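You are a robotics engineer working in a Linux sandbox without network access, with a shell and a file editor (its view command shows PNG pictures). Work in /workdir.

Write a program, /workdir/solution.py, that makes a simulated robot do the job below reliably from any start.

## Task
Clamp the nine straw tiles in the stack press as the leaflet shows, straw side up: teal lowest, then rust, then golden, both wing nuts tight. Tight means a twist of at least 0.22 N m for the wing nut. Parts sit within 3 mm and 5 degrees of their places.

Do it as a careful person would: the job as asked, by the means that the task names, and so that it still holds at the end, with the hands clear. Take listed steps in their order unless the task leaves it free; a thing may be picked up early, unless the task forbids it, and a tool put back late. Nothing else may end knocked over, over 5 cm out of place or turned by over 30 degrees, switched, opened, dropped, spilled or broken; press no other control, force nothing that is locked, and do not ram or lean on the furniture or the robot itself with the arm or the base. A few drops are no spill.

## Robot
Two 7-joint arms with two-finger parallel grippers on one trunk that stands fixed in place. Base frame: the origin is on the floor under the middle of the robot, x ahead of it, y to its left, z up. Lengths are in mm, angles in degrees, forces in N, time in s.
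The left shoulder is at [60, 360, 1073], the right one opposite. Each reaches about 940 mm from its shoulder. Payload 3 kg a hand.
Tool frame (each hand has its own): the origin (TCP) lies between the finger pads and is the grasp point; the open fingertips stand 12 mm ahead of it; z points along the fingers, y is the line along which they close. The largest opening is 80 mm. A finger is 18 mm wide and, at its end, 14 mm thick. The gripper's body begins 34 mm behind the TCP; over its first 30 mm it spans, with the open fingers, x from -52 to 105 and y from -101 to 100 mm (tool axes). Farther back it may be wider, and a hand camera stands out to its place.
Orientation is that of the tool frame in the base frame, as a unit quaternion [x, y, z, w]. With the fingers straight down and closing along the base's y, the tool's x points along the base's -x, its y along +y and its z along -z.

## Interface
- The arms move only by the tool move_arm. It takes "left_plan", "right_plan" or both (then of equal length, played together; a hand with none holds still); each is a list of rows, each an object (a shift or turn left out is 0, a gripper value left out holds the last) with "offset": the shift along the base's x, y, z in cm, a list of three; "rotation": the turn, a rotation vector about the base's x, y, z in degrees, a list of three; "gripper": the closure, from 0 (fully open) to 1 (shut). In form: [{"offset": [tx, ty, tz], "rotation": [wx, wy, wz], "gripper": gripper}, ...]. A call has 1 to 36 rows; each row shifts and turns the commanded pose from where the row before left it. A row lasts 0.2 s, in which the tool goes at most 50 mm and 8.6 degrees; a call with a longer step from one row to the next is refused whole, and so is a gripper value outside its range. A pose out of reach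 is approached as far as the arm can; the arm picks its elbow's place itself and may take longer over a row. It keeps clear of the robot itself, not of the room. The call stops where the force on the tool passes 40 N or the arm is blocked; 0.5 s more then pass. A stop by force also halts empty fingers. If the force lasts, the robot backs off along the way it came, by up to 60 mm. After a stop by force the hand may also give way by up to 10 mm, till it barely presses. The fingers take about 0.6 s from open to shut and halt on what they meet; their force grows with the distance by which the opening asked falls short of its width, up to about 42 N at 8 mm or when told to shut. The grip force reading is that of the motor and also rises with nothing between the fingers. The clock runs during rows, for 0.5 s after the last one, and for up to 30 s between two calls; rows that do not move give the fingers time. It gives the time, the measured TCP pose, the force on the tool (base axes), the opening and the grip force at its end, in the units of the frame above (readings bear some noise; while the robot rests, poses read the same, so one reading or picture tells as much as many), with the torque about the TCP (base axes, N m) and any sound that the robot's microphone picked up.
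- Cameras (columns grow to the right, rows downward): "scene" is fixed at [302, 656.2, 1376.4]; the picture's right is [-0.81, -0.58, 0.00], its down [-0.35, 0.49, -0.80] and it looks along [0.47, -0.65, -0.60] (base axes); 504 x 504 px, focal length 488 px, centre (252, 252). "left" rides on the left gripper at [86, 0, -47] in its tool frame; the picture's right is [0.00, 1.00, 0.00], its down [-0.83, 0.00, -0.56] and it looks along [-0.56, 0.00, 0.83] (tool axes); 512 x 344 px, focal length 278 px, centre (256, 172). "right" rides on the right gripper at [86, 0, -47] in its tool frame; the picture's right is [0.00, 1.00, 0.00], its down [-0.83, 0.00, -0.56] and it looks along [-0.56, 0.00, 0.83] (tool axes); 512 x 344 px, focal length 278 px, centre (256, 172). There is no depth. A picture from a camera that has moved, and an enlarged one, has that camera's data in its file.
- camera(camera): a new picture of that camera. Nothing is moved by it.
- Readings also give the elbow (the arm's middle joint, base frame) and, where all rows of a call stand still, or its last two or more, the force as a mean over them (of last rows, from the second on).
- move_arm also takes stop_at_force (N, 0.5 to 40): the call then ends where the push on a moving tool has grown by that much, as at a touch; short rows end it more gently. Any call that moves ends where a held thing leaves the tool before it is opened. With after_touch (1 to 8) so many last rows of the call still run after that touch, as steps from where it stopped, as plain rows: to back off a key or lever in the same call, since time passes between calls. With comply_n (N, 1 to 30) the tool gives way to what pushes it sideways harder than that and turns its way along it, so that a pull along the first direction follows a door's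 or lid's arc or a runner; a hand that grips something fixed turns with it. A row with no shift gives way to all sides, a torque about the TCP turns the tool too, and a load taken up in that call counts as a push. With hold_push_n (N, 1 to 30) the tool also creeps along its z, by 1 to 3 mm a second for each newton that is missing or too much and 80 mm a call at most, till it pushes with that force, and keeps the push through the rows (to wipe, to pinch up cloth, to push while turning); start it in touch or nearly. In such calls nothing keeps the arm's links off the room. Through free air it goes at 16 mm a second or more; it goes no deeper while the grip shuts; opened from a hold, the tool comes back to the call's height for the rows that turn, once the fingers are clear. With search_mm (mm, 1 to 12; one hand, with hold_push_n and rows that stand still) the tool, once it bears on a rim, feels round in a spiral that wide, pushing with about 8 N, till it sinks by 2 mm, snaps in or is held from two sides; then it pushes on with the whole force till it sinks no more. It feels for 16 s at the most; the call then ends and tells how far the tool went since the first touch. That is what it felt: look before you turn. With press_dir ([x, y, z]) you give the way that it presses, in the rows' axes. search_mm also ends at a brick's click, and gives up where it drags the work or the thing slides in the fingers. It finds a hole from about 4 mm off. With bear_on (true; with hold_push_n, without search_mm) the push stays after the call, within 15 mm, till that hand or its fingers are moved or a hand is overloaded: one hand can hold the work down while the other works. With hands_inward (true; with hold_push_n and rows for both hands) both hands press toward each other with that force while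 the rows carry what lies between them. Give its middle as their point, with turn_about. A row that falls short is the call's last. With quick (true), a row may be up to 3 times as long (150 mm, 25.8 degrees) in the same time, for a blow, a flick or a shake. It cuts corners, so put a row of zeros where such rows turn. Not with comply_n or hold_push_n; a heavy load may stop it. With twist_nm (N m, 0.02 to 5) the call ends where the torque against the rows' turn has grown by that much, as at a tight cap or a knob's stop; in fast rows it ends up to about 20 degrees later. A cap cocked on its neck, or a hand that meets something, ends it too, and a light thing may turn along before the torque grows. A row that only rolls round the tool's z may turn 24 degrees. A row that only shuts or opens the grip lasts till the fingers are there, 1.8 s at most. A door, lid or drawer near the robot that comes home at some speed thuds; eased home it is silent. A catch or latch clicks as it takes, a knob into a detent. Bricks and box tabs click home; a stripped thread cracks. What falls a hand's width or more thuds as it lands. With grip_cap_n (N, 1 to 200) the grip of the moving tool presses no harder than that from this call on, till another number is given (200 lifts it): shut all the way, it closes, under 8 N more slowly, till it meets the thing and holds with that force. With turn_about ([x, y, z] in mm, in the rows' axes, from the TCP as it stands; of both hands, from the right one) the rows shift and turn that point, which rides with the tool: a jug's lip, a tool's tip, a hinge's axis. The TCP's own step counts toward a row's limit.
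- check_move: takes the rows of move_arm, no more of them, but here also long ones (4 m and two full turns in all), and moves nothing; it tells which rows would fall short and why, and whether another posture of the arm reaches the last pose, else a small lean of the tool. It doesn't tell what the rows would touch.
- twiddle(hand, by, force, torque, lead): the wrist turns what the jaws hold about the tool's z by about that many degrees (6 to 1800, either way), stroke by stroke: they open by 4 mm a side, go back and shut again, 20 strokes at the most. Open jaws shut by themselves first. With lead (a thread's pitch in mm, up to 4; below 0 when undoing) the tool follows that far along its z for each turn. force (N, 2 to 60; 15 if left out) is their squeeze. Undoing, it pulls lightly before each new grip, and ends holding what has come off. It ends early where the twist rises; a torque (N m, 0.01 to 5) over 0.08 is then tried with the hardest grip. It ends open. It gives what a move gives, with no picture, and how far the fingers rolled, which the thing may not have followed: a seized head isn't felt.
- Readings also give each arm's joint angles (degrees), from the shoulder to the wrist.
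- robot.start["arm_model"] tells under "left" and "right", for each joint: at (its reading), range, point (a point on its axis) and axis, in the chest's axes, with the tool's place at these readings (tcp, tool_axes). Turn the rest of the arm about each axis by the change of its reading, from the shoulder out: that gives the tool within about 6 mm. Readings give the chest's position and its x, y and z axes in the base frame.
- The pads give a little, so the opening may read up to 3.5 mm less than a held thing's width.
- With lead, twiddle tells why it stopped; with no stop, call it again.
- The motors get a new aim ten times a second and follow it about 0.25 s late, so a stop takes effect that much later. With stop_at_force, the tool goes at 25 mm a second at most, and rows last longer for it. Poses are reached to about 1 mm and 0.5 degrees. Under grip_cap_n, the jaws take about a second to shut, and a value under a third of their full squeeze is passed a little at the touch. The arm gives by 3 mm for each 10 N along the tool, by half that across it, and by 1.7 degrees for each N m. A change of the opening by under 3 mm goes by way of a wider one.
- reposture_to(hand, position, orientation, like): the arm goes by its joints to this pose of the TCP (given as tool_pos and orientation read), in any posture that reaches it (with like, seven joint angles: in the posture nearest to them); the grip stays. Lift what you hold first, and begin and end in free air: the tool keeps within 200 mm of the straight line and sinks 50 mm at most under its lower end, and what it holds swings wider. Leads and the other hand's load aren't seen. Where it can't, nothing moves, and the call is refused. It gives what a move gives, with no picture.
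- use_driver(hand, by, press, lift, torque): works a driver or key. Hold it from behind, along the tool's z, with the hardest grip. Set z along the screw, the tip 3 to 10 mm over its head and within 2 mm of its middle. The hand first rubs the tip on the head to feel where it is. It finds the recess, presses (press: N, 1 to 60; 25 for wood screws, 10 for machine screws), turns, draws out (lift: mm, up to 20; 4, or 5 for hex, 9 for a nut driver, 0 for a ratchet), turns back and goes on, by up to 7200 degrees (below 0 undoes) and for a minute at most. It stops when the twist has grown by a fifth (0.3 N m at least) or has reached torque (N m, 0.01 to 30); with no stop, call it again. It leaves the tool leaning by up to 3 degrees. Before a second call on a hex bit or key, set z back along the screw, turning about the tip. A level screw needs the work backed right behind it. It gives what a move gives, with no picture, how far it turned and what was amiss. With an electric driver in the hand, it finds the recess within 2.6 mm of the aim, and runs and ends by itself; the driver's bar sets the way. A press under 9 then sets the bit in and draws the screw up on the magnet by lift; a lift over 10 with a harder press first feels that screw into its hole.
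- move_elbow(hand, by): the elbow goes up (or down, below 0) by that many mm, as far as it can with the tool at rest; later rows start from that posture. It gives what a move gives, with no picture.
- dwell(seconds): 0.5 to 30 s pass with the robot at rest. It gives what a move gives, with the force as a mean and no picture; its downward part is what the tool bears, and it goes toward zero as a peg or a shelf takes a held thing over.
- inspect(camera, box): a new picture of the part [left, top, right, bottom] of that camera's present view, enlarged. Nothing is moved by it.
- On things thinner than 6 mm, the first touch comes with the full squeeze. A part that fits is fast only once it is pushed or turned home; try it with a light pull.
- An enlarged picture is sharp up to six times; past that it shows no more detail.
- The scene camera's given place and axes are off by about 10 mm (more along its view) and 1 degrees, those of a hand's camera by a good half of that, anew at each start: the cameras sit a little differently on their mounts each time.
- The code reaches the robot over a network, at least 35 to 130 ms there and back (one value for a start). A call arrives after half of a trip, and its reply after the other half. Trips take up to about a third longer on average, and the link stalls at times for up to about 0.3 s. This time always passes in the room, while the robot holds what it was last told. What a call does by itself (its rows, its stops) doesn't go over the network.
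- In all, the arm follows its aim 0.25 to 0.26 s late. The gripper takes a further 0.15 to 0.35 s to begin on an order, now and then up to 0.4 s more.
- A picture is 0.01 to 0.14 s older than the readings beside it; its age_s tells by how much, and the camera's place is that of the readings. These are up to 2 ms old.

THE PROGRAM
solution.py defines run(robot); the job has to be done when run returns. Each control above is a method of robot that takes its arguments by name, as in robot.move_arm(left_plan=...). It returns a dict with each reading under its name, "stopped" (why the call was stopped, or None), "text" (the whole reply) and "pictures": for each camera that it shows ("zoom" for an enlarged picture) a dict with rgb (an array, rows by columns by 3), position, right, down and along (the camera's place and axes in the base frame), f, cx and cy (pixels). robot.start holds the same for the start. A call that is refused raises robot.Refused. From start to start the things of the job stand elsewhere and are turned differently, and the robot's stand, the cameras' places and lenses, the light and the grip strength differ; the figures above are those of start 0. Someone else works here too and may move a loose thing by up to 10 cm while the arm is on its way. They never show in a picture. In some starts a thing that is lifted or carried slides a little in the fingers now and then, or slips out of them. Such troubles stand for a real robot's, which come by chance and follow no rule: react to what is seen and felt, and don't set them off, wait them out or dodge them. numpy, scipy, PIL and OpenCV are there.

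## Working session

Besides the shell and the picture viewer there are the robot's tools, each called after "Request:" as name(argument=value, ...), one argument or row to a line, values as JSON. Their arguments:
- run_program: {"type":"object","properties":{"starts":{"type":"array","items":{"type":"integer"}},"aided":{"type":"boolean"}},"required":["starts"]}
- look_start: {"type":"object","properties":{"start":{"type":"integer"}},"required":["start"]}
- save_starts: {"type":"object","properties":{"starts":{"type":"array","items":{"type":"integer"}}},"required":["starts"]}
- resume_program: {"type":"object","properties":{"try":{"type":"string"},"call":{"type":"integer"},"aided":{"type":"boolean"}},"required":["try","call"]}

Start 0 reads:
clock: 0.0
left_tool_pos: [571.9, 113.8, 1042.1]
left_orientation: [0.0, 1.0, 0.0, 0.0]
left_ft_force: [-0.3, -0.1, 0.3]
left_moment: [-0.01, -0.01, 0.0]
left_width: 80.0
left_finger_force: 0.1
left_joint angles: [20.9, 5.0, 4.8, 116.7, -0.5, 58.3, 26.0]
left_elbow: [162.9, 312.8, 1381.2]
right_tool_pos: [498.6, -295.2, 1007.1]
right_orientation: [0.0, 1.0, 0.0, 0.0]
right_ft_force: [0.4, -0.1, -0.3]
right_moment: [-0.01, 0.02, -0.02]
right_width: 79.9
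right_finger_force: 0.1
right_joint angles: [3.9, -13.0, 4.5, 143.2, 1.3, 49.7, 7.4]
right_elbow: [67.8, -353.1, 1399.9]
chest position: [-0.1, 0.1, 1073.0]
chest axes: [[1.0, -0.0004, 0.0], [0.0004, 1.0, 0.0], [0.0, 0.0, 1.0]]
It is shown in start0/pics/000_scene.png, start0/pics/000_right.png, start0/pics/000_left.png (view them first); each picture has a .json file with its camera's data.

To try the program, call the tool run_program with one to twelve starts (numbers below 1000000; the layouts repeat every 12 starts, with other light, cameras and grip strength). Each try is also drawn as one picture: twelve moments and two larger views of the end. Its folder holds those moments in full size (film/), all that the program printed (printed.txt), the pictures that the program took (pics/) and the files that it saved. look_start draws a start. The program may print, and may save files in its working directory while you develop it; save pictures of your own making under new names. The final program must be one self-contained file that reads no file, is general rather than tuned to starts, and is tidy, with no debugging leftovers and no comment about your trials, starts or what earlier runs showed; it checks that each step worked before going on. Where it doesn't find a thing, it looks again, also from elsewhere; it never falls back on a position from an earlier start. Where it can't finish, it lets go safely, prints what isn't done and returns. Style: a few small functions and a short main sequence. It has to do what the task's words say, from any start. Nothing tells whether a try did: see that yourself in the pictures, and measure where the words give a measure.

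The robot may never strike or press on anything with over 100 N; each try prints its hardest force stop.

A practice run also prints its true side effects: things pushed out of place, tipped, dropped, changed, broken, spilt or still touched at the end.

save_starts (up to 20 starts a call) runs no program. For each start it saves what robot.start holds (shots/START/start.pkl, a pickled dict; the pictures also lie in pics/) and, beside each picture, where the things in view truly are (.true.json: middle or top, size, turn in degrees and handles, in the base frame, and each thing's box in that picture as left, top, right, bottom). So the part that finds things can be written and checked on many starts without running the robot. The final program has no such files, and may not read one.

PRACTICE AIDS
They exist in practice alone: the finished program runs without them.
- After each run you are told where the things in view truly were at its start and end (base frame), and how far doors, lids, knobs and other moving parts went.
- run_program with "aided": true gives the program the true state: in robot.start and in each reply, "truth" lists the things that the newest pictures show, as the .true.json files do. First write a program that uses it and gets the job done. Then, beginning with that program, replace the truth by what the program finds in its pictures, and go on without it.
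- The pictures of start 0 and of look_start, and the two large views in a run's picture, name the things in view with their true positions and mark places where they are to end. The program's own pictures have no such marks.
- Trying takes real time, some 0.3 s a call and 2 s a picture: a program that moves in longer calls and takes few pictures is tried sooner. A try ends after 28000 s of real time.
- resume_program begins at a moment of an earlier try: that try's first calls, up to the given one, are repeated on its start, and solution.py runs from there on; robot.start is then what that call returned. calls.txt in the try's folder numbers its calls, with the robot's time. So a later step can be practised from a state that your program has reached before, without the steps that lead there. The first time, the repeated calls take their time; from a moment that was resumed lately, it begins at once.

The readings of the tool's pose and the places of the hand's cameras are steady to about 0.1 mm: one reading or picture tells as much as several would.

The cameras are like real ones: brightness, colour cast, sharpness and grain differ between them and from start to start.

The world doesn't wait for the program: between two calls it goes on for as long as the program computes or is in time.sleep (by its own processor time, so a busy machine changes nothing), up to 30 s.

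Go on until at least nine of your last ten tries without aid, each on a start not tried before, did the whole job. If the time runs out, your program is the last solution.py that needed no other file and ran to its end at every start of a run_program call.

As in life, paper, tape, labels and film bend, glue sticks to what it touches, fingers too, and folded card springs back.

```bash
cd /workdir; ls -laR . | head -50; cat start0/pics/*.json
```

```text
.:
total 16
drwxr-xr-x  4 agent agent 4096 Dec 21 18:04 .
drwxr-xr-x 22 root  root  4096 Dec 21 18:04 ..
drwxr-xr-x  2 agent agent 4096 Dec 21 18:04 pics
drwxr-xr-x  3 agent agent 4096 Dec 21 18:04 start0

./pics:
total 8
drwxr-xr-x 2 agent agent 4096 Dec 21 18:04 .
drwxr-xr-x 4 agent agent 4096 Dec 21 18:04 ..

./start0:
total 12
drwxr-xr-x 3 agent agent 4096 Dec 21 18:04 .
drwxr-xr-x 4 agent agent 4096 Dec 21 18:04 ..
drwxr-xr-x 2 agent agent 4096 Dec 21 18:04 pics

./start0/pics:
total 828
drwxr-xr-x 2 agent agent   4096 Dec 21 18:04 .
drwxr-xr-x 3 agent agent   4096 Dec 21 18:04 ..
-rw-r--r-- 1 agent agent    194 Jan  1  1970 000_left.json
-rw-r--r-- 1 agent agent 235197 Jan  1  1970 000_left.png
-rw-r--r-- 1 agent agent    195 Jan  1  1970 000_right.json
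-rw-r--r-- 1 agent agent 226951 Jan  1  1970 000_right.png
-rw-r--r-- 1 agent agent    197 Jan  1  1970 000_scene.json
-rw-r--r-- 1 agent agent 357343 Jan  1  1970 000_scene.png
{"position": [485.9, 114.5, 1088.5], "right": [0.0035, 1.0, 0.0006], "down": [0.8273, -0.0032, 0.5616], "along": [0.5616, -0.0014, -0.8273], "f": 277.7, "cx": 256.0, "cy": 172.0, "age_s": 0.042}{"position": [413.2, -294.8, 1055.1], "right": [0.0032, 1.0, 0.0004], "down": [0.8272, -0.0029, 0.5618], "along": [0.5618, -0.0015, -0.8272], "f": 277.7, "cx": 256.0, "cy": 172.0, "age_s": 0.053}{"position": [302.0, 656.2, 1376.4], "right": [-0.8145, -0.5801, 0.0], "down": [-0.3463, 0.4862, -0.8023], "along": [0.4654, -0.6535, -0.5969], "f": 488.5, "cx": 252.0, "cy": 252.0, "age_s": 0.095}
```

View /workdir/start0/pics/000_scene.png

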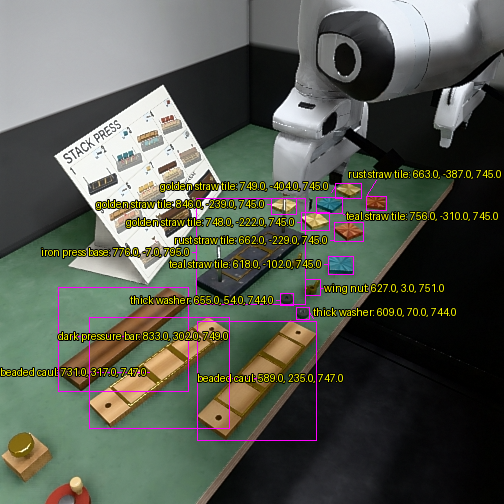

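View /workdir/start0/pics/000_right.png

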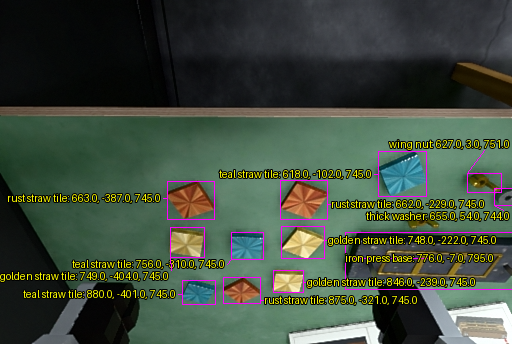

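View /workdir/start0/pics/000_left.png

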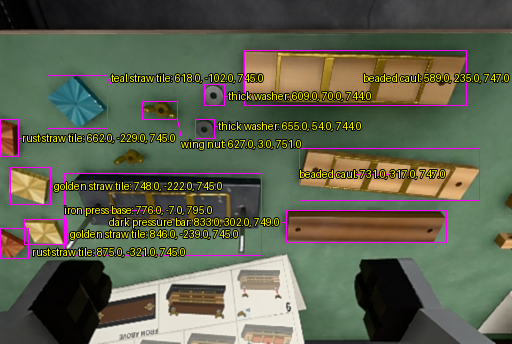

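Request:
save_starts(
  starts=[0,1,2,3,4,5,6,7,8,9,10,11],
)

```text
shots/0: start.pkl, pics/000_scene.true.json, pics/000_right.true.json, pics/000_left.true.json
shots/1: start.pkl, pics/000_scene.true.json, pics/000_right.true.json, pics/000_left.true.json
shots/2: start.pkl, pics/000_scene.true.json, pics/000_right.true.json, pics/000_left.true.json
shots/3: start.pkl, pics/000_scene.true.json, pics/000_right.true.json, pics/000_left.true.json
shots/4: start.pkl, pics/000_scene.true.json, pics/000_right.true.json, pics/000_left.true.json
shots/5: start.pkl, pics/000_scene.true.json, pics/000_right.true.json, pics/000_left.true.json
shots/6: start.pkl, pics/000_scene.true.json, pics/000_right.true.json, pics/000_left.true.json
shots/7: start.pkl, pics/000_scene.true.json, pics/000_right.true.json, pics/000_left.true.json
shots/8: start.pkl, pics/000_scene.true.json, pics/000_right.true.json, pics/000_left.true.json
shots/9: start.pkl, pics/000_scene.true.json, pics/000_right.true.json, pics/000_left.true.json
shots/10: start.pkl, pics/000_scene.true.json, pics/000_right.true.json, pics/000_left.true.json
shots/11: start.pkl, pics/000_scene.true.json, pics/000_right.true.json, pics/000_left.true.json
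```

```bash
cd /workdir; cat > solution.py <<'E'
def run(robot):
    print(robot.start.keys())
    for k,v in robot.start.items():
        if k!='pictures': print(k, v)
    r=robot.inspect(camera="scene", box=[50,80,230,290])
    print(r['text'])
    robot.inspect(camera="scene", box=[55,85,145,175])
    robot.inspect(camera="scene", box=[120,85,210,175])
    robot.inspect(camera="scene", box=[80,160,170,250])
    robot.inspect(camera="scene", box=[140,140,230,230])
    robot.inspect(camera="scene", box=[110,200,200,290])
    robot.inspect(camera="scene", box=[190,190,330,330])
    robot.inspect(camera="left", box=[60,160,270,270])
    robot.inspect(camera="left", box=[100,70,240,180])
    robot.inspect(camera="left", box=[240,40,480,260])
E
nproc; free -g; python3 -c "import cv2,scipy,numpy,sys;print(cv2.__version__,scipy.__version__,numpy.__version__,sys.version)"; pip list 2>/dev/null
```

```text
2
               total        used        free      shared  buff/cache   available
Mem:               3           0           3           0           0           3
Swap:              0           0           0
4.12.0 1.16.1 2.3.5 3.13.15 (main, Aug  5 2026, 12:25:43) [GCC 15.3.0]
```

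Request:
run_program(
  starts=[0],
  aided=true,
)

```text
start 0: the program ran to its end; ended at 1 s after 10 calls; force stops 0; side effects: none; picture: runs/002_start0/film.png
truly, at the start (base frame, mm): iron press base middle [776.0, -7.0, 795.0], turned -92.0 degrees; teal straw tile middle [756.0, -310.0, 745.0], turned -94.0 degrees; teal straw tile middle [618.0, -102.0, 745.0], turned -59.0 degrees; teal straw tile middle [880.0, -401.0, 745.0], turned -113.0 degrees; beaded caul middle [589.0, 235.0, 747.0], turned -92.0 degrees; rust straw tile middle [663.0, -387.0, 745.0], turned -67.0 degrees; rust straw tile middle [662.0, -229.0, 745.0], turned -114.0 degrees; rust straw tile middle [875.0, -321.0, 745.0], turned -51.0 degrees; beaded caul middle [731.0, 317.0, 747.0], turned -97.0 degrees; golden straw tile middle [846.0, -239.0, 745.0], turned -94.0 degrees; golden straw tile middle [748.0, -222.0, 745.0], turned -117.0 degrees; golden straw tile middle [749.0, -404.0, 745.0], turned -103.0 degrees; dark pressure bar middle [833.0, 302.0, 749.0], turned -91.0 degrees; thick washer middle [609.0, 70.0, 744.0], turned -81.0 degrees; thick washer middle [655.0, 54.0, 744.0], turned -91.0 degrees; wing nut middle [627.0, 3.0, 751.0], turned -104.0 degrees
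truly, at the end (base frame, mm): iron press base middle [776.0, -7.0, 795.0], turned -92.0 degrees; teal straw tile middle [756.0, -310.0, 745.0], turned -94.0 degrees; teal straw tile middle [618.0, -102.0, 745.0], turned -59.0 degrees; teal straw tile middle [880.0, -401.0, 745.0], turned -113.0 degrees; beaded caul middle [589.0, 235.0, 747.0], turned -92.0 degrees; rust straw tile middle [663.0, -387.0, 745.0], turned -67.0 degrees; rust straw tile middle [662.0, -229.0, 745.0], turned -114.0 degrees; rust straw tile middle [875.0, -321.0, 745.0], turned -51.0 degrees; beaded caul middle [731.0, 317.0, 747.0], turned -97.0 degrees; golden straw tile middle [846.0, -239.0, 745.0], turned -94.0 degrees; golden straw tile middle [748.0, -222.0, 745.0], turned -117.0 degrees; golden straw tile middle [749.0, -404.0, 745.0], turned -103.0 degrees; dark pressure bar middle [833.0, 302.0, 749.0], turned -91.0 degrees; thick washer middle [609.0, 70.0, 744.0], turned -81.0 degrees; thick washer middle [655.0, 54.0, 744.0], turned -91.0 degrees; wing nut middle [627.0, 3.0, 751.0], turned -104.0 degrees
t': 0, 'foot_top_z': [740.0, 754.0]}, {'name': 'golden straw tile', 'centre': [846.0, -239.0, 745.0], 'size': [48.0, 48.0, 10.0], 'yaw': -94.0, 'tilt': 0, 'foot_top_z': [740.0, 750.0]}, {'name': 'golden straw tile', 'centre': [748.0, -222.0, 745.0], 'size': [48.0, 48.0, 10.0], 'yaw': -117.0, 'tilt': 0, 'foot_top_z': [740.0, 750.0]}, {'name': 'golden straw tile', 'centre': [749.0, -404.0, 745.0], 'size': [48.0, 48.0, 10.0], 'yaw': -103.0, 'tilt': 0, 'foot_top_z': [740.0, 750.0]}, {'name': 'dark pressure bar', 'centre': [833.0, 302.0, 749.0], 'size': [254.0, 56.0, 18.0], 'yaw': -91.0, 'tilt': 0, 'foot_top_z': [740.0, 758.0]}, {'name': 'thick washer', 'centre': [609.0, 70.0, 744.0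], 'size': [24.0, 24.0, 8.0], 'yaw': -81.0, 'tilt': 0, 'foot_top_z': [740.0, 748.0]}, {'name': 'thick washer', 'centre': [655.0, 54.0, 744.0], 'size': [24.0, 24.0, 8.0], 'yaw': -91.0, 'tilt': 0, 'foot_top_z': [740.0, 748.0]}, {'name': 'wing nut', 'centre': [627.0, 3.0, 751.0], 'size': [42.0, 18.0, 22.0], 'yaw': -104.0, 'tilt': 0, 'foot_top_z': [740.0, 762.0]}]
arm_model {'left': {'at': [20.94, 5.04, 4.82, 116.65, -0.5, 58.33, 25.98], 'range': [[-164.0, 164.0], [-99.0, 99.0], [-164.0, 164.0], [6.0, 174.0], [-164.0, 164.0], [-33.0, 179.0], [-209.0, 119.0]], 'point': [[60.0, 360.0, 0.0], [60.0, 360.0, 0.0], [85.9, 350.1, 314.8], [159.9, 314.3, 307.6], [492.9, 152.7, 176.1], [492.9, 152.7, 176.1], [572.0, 114.1, 69.1]], 'axis': [[0.0, 0.0, -1.0], [0.3574, 0.9339, 0.0], [-0.0821, 0.0314, -0.9961], [0.4344, 0.9007, -0.0074], [-0.7649, 0.3732, 0.5251], [0.4385, 0.8987, 0.0], [0.0, 0.0, 1.0]], 'slides': [False, False, False, False, False, False, False], 'tcp': [572.0, 114.1, -30.9], 'tool_axes': [[-1.0, 0.0004, 0.0], [0.0004, 1.0, 0.0], [0.0, 0.0, -1.0]]}, 'right': {'at': [3.87, -13.01, 4.51, 143.25, 1.33, 49.74, 7.43], 'range': [[-164.0, 164.0], [-99.0, 99.0], [-164.0, 164.0], [6.0, 174.0], [-164.0, 164.0], [-33.0, 179.0], [-209.0, 119.0]], 'point': [[60.0, -360.0, 0.0], [60.0, -360.0, 0.0], [-11.0, -364.8, 307.9], [68.5, -352.9, 326.4], [411.7, -306.4, 141.1], [411.7, -306.4, 141.1], [499.0, -295.1, 34.1]], 'axis': [[0.0, 0.0, 1.0], [-0.0675, 0.9977, 0.0], [-0.2247, -0.0152, 0.9743], [-0.1437, 0.9895, -0.0177], [0.7567, 0.0983, -0.6463], [-0.1289, 0.9917, 0.0], [0.0, 0.0, -1.0]], 'slides': [False, False, False, False, False, False, False], 'tcp': [499.0, -295.1, -65.9], 'tool_axes': [[-1.0, 0.0004, 0.0], [0.0004, 1.0, 0.0], [0.0, 0.0, -1.0]]}}
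2.40 times; it has an f, cx and cy of its own
```

```bash
cd /workdir; ls -R runs; cat runs/002_start0/printed.txt | cut -c1-900; cat runs/002_start0/calls.txt; cat shots/0/pics/000_left.true.json
```

```text
runs:
002_start0

runs/002_start0:
calls.txt
film
film.png
pics
printed.txt
solution.py

runs/002_start0/film:
00_0s.png
01_0s.png
02_0s.png
03_0s.png
04_0s.png
05_0s.png
06_1s.png
07_1s.png
08_1s.png
09_1s.png
10_1s.png
11_1s.png

runs/002_start0/pics:
000_left.json
000_left.png
000_right.json
000_right.png
000_scene.json
000_scene.png
001_zoom.json
001_zoom.png
002_zoom.json
002_zoom.png
003_zoom.json
003_zoom.png
004_zoom.json
004_zoom.png
005_zoom.json
005_zoom.png
006_zoom.json
006_zoom.png
007_zoom.json
007_zoom.png
008_zoom.json
008_zoom.png
009_zoom.json
009_zoom.png
010_zoom.json
010_zoom.png
dict_keys(['stopped', 'text', 'clock', 'left_tool_pos', 'left_orientation', 'left_ft_force', 'left_moment', 'left_width', 'left_finger_force', 'left_joint angles', 'left_elbow', 'right_tool_pos', 'right_orientation', 'right_ft_force', 'right_moment', 'right_width', 'right_finger_force', 'right_joint angles', 'right_elbow', 'chest position', 'chest axes', 'truth', 'pictures', 'arm_model'])
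stopped None
text clock: 0.0
left_tool_pos: [571.9, 113.8, 1042.1]
left_orientation: [0.0, 1.0, 0.0, 0.0]
left_ft_force: [-0.3, -0.1, 0.3]
left_moment: [-0.01, -0.01, 0.0]
left_width: 80.0
left_finger_force: 0.1
left_joint angles: [20.9, 5.0, 4.8, 116.7, -0.5, 58.3, 26.0]
left_elbow: [162.9, 312.8, 1381.2]
right_tool_pos: [498.6, -295.2, 1007.1]
right_orientation: [0.0, 1.0, 0.0, 0.0]
right_ft_force: [0.4, -0.1, -0.3]
right_moment: [-0.01, 0.02, -0.02]
right_width: 79.9
right_finger_force: 0.1
right_joint angles: [3.9, -13.0, 4.5, 143.2, 1.3, 49.7, 7.4]
right_elbow: [67.8, -353.1, 1399.9]
chest position: [-0.1, 0.1, 1073.0]
chest axes: [[1.0, -0.0004, 0.0], [0.0004, 1.0, 0.0], [0.0, 0.0, 1.0]]
clock 0.0
left_tool_pos [571.9, 113.8, 1042.1]
left_orientation [0.0, 1.0, 0.0, 0.0]
left_ft_force [-0.3, -0.1, 0.3]
left_moment [-0.01, -0.01, 0.0]
left_width 80.0
left_finger_force 0.1
left_joint angles [20.9, 5.0, 4.8, 116.7, -0.5, 58.3, 26.0]
left_elbow [162.9, 312.8, 1381.2]
right_tool_pos [498.6, -295.2, 1007.1]
right_orientation [0.0, 1.0, 0.0, 0.0]
right_ft_force [0.4, -0.1, -0.3]
right_moment [-0.01, 0.02, -0.02]
right_width 79.9
right_finger_force 0.1
right_joint angles [3.9, -13.0, 4.5, 143.2, 1.3, 49.7, 7.4]
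right_elbow [67.8, -353.1, 1399.9]
chest position [-0.1, 0.1, 1073.0]
chest axes [[1.0, -0.0004, 0.0], [0.0004, 1.0, 0.0], [0.0, 0.0, 1.0]]
truth [{'name': 'iron press base', 'centre': [776.0, -7.0, 795.0], 'size': [270.0, 90.0, 109.0], 'yaw': -92.0, 'tilt': 0, 'foot_top_z': [740.0, 849.0]}, {'name': 'teal straw tile', 'centre': [756.0, -310.0, 745.0], 'size': [48.0, 48.0, 10.0], 'yaw': -94.0, 'tilt': 0, 'foot_top_z': [740.0, 750.0]}, {'name': 'teal straw tile', 'centre': [618.0, -102.0, 745.0], 'size': [48.0, 48.0, 10.0], 'yaw': -59.0, 'tilt': 0, 'foot_top_z': [740.0, 750.0]}, {'name': 'teal straw tile', 'centre': [880.0, -401.0, 745.0], 'size': [48.0, 48.0, 10.0], 'yaw': -113.0, 'tilt': 0, 'foot_top_z': [740.0, 750.0]}, {'name': 'beaded caul', 'centre': [589.0, 235.0, 747.0], 'size': [254.0, 56.0, 14.0], 'yaw': -92.0, 'tilt': 0, 'foot_top_z': [740.0, 754.0]}, {'name': 'rust straw tile', 'centre': [663.0, -387.0, 745.0], 'size': [48.0, 48.0, 10.0], 'yaw': -67.0, 'tilt': 0, 'foot_top_z': [740.0, 750.0]}, {'name': 'rust straw
arm_model {'left': {'at': [20.94, 5.04, 4.82, 116.65, -0.5, 58.33, 25.98], 'range': [[-164.0, 164.0], [-99.0, 99.0], [-164.0, 164.0], [6.0, 174.0], [-164.0, 164.0], [-33.0, 179.0], [-209.0, 119.0]], 'point': [[60.0, 360.0, 0.0], [60.0, 360.0, 0.0], [85.9, 350.1, 314.8], [159.9, 314.3, 307.6], [492.9, 152.7, 176.1], [492.9, 152.7, 176.1], [572.0, 114.1, 69.1]], 'axis': [[0.0, 0.0, -1.0], [0.3574, 0.9339, 0.0], [-0.0821, 0.0314, -0.9961], [0.4344, 0.9007, -0.0074], [-0.7649, 0.3732, 0.5251], [0.4385, 0.8987, 0.0], [0.0, 0.0, 1.0]], 'slides': [False, False, False, False, False, False, False], 'tcp': [572.0, 114.1, -30.9], 'tool_axes': [[-1.0, 0.0004, 0.0], [0.0004, 1.0, 0.0], [0.0, 0.0, -1.0]]}, 'right': {'at': [3.87, -13.01, 4.51, 143.25, 1.33, 49.74,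 7.43], 'range': [[-164.0, 164.0], [-99.0, 99.0], [-164.0, 164.0], [6.0, 174.0], [-164.0, 164.0], [-33.0, 179.0], [-209.0, 119.0]], 'point': 
2.40 times; it has an f, cx and cy of its own
1 0.1 s inspect
2 0.2 s inspect
3 0.2 s inspect
4 0.3 s inspect
5 0.4 s inspect
6 0.5 s inspect
7 0.6 s inspect
8 0.7 s inspect
9 0.8 s inspect
10 0.9 s inspect
{"time_s": 0.0, "things": [{"name": "iron press base", "centre": [776.0, -7.0, 795.0], "size": [270.0, 90.0, 109.0], "yaw": -92.0, "tilt": 0, "foot_top_z": [740.0, 849.0], "box": [64, 173, 261, 255]}, {"name": "teal straw tile", "centre": [756.0, -310.0, 745.0], "size": [48.0, 48.0, 10.0], "yaw": -94.0, "tilt": 0, "foot_top_z": [740.0, 750.0]}, {"name": "teal straw tile", "centre": [618.0, -102.0, 745.0], "size": [48.0, 48.0, 10.0], "yaw": -59.0, "tilt": 0, "foot_top_z": [740.0, 750.0], "box": [47, 75, 107, 128]}, {"name": "teal straw tile", "centre": [880.0, -401.0, 745.0], "size": [48.0, 48.0, 10.0], "yaw": -113.0, "tilt": 0, "foot_top_z": [740.0, 750.0]}, {"name": "beaded caul", "centre": [589.0, 235.0, 747.0], "size": [254.0, 56.0, 14.0], "yaw": -92.0, "tilt": 0, "foot_top_z": [740.0, 754.0], "box": [244, 50, 466, 105]}, {"name": "rust straw tile", "centre": [663.0, -387.0, 745.0], "size": [48.0, 48.0, 10.0], "yaw": -67.0, "tilt": 0, "foot_top_z": [740.0, 750.0]}, {"name": "rust straw tile", "centre": [662.0, -229.0, 745.0], "size": [48.0, 48.0, 10.0], "yaw": -114.0, "tilt": 0, "foot_top_z": [740.0, 750.0], "box": [0, 119, 18, 156]}, {"name": "rust straw tile", "centre": [875.0, -321.0, 745.0], "size": [48.0, 48.0, 10.0], "yaw": -51.0, "tilt": 0, "foot_top_z": [740.0, 750.0], "box": [0, 228, 28, 258]}, {"name": "beaded caul", "centre": [731.0, 317.0, 747.0], "size": [254.0, 56.0, 14.0], "yaw": -97.0, "tilt": 0, "foot_top_z":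 [740.0, 754.0], "box": [299, 148, 479, 200]}, {"name": "golden straw tile", "centre": [846.0, -239.0, 745.0], "size": [48.0, 48.0, 10.0], "yaw": -94.0, "tilt": 0, "foot_top_z": [740.0, 750.0], "box": [24, 219, 66, 244]}, {"name": "golden straw tile", "centre": [748.0, -222.0, 745.0], "size": [48.0, 48.0, 10.0], "yaw": -117.0, "tilt": 0, "foot_top_z": [740.0, 750.0], "box": [10, 167, 50, 204]}, {"name": "golden straw tile", "centre": [749.0, -404.0, 745.0], "size": [48.0, 48.0, 10.0], "yaw": -103.0, "tilt": 0, "foot_top_z": [740.0, 750.0]}, {"name": "dark pressure bar", "centre": [833.0, 302.0, 749.0], "size": [254.0, 56.0, 18.0], "yaw": -91.0, "tilt": 0, "foot_top_z": [740.0, 758.0], "box": [286, 210, 446, 242]}, {"name": "thick washer", "centre": [609.0, 70.0, 744.0], "size": [24.0, 24.0, 8.0], "yaw": -81.0, "tilt": 0, "foot_top_z": [740.0, 748.0], "box": [204, 84, 224, 105]}, {"name": "thick washer", "centre": [655.0, 54.0, 744.0], "size": [24.0, 24.0, 8.0], "yaw": -91.0, "tilt": 0, "foot_top_z": [740.0, 748.0], "box": [195, 119, 214, 138]}, {"name": "wing nut", "centre": [627.0, 3.0, 751.0], "size": [42.0, 18.0, 22.0], "yaw": -104.0, "tilt": 0, "foot_top_z": [740.0, 762.0], "box": [142, 101, 177, 119]}]}
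```

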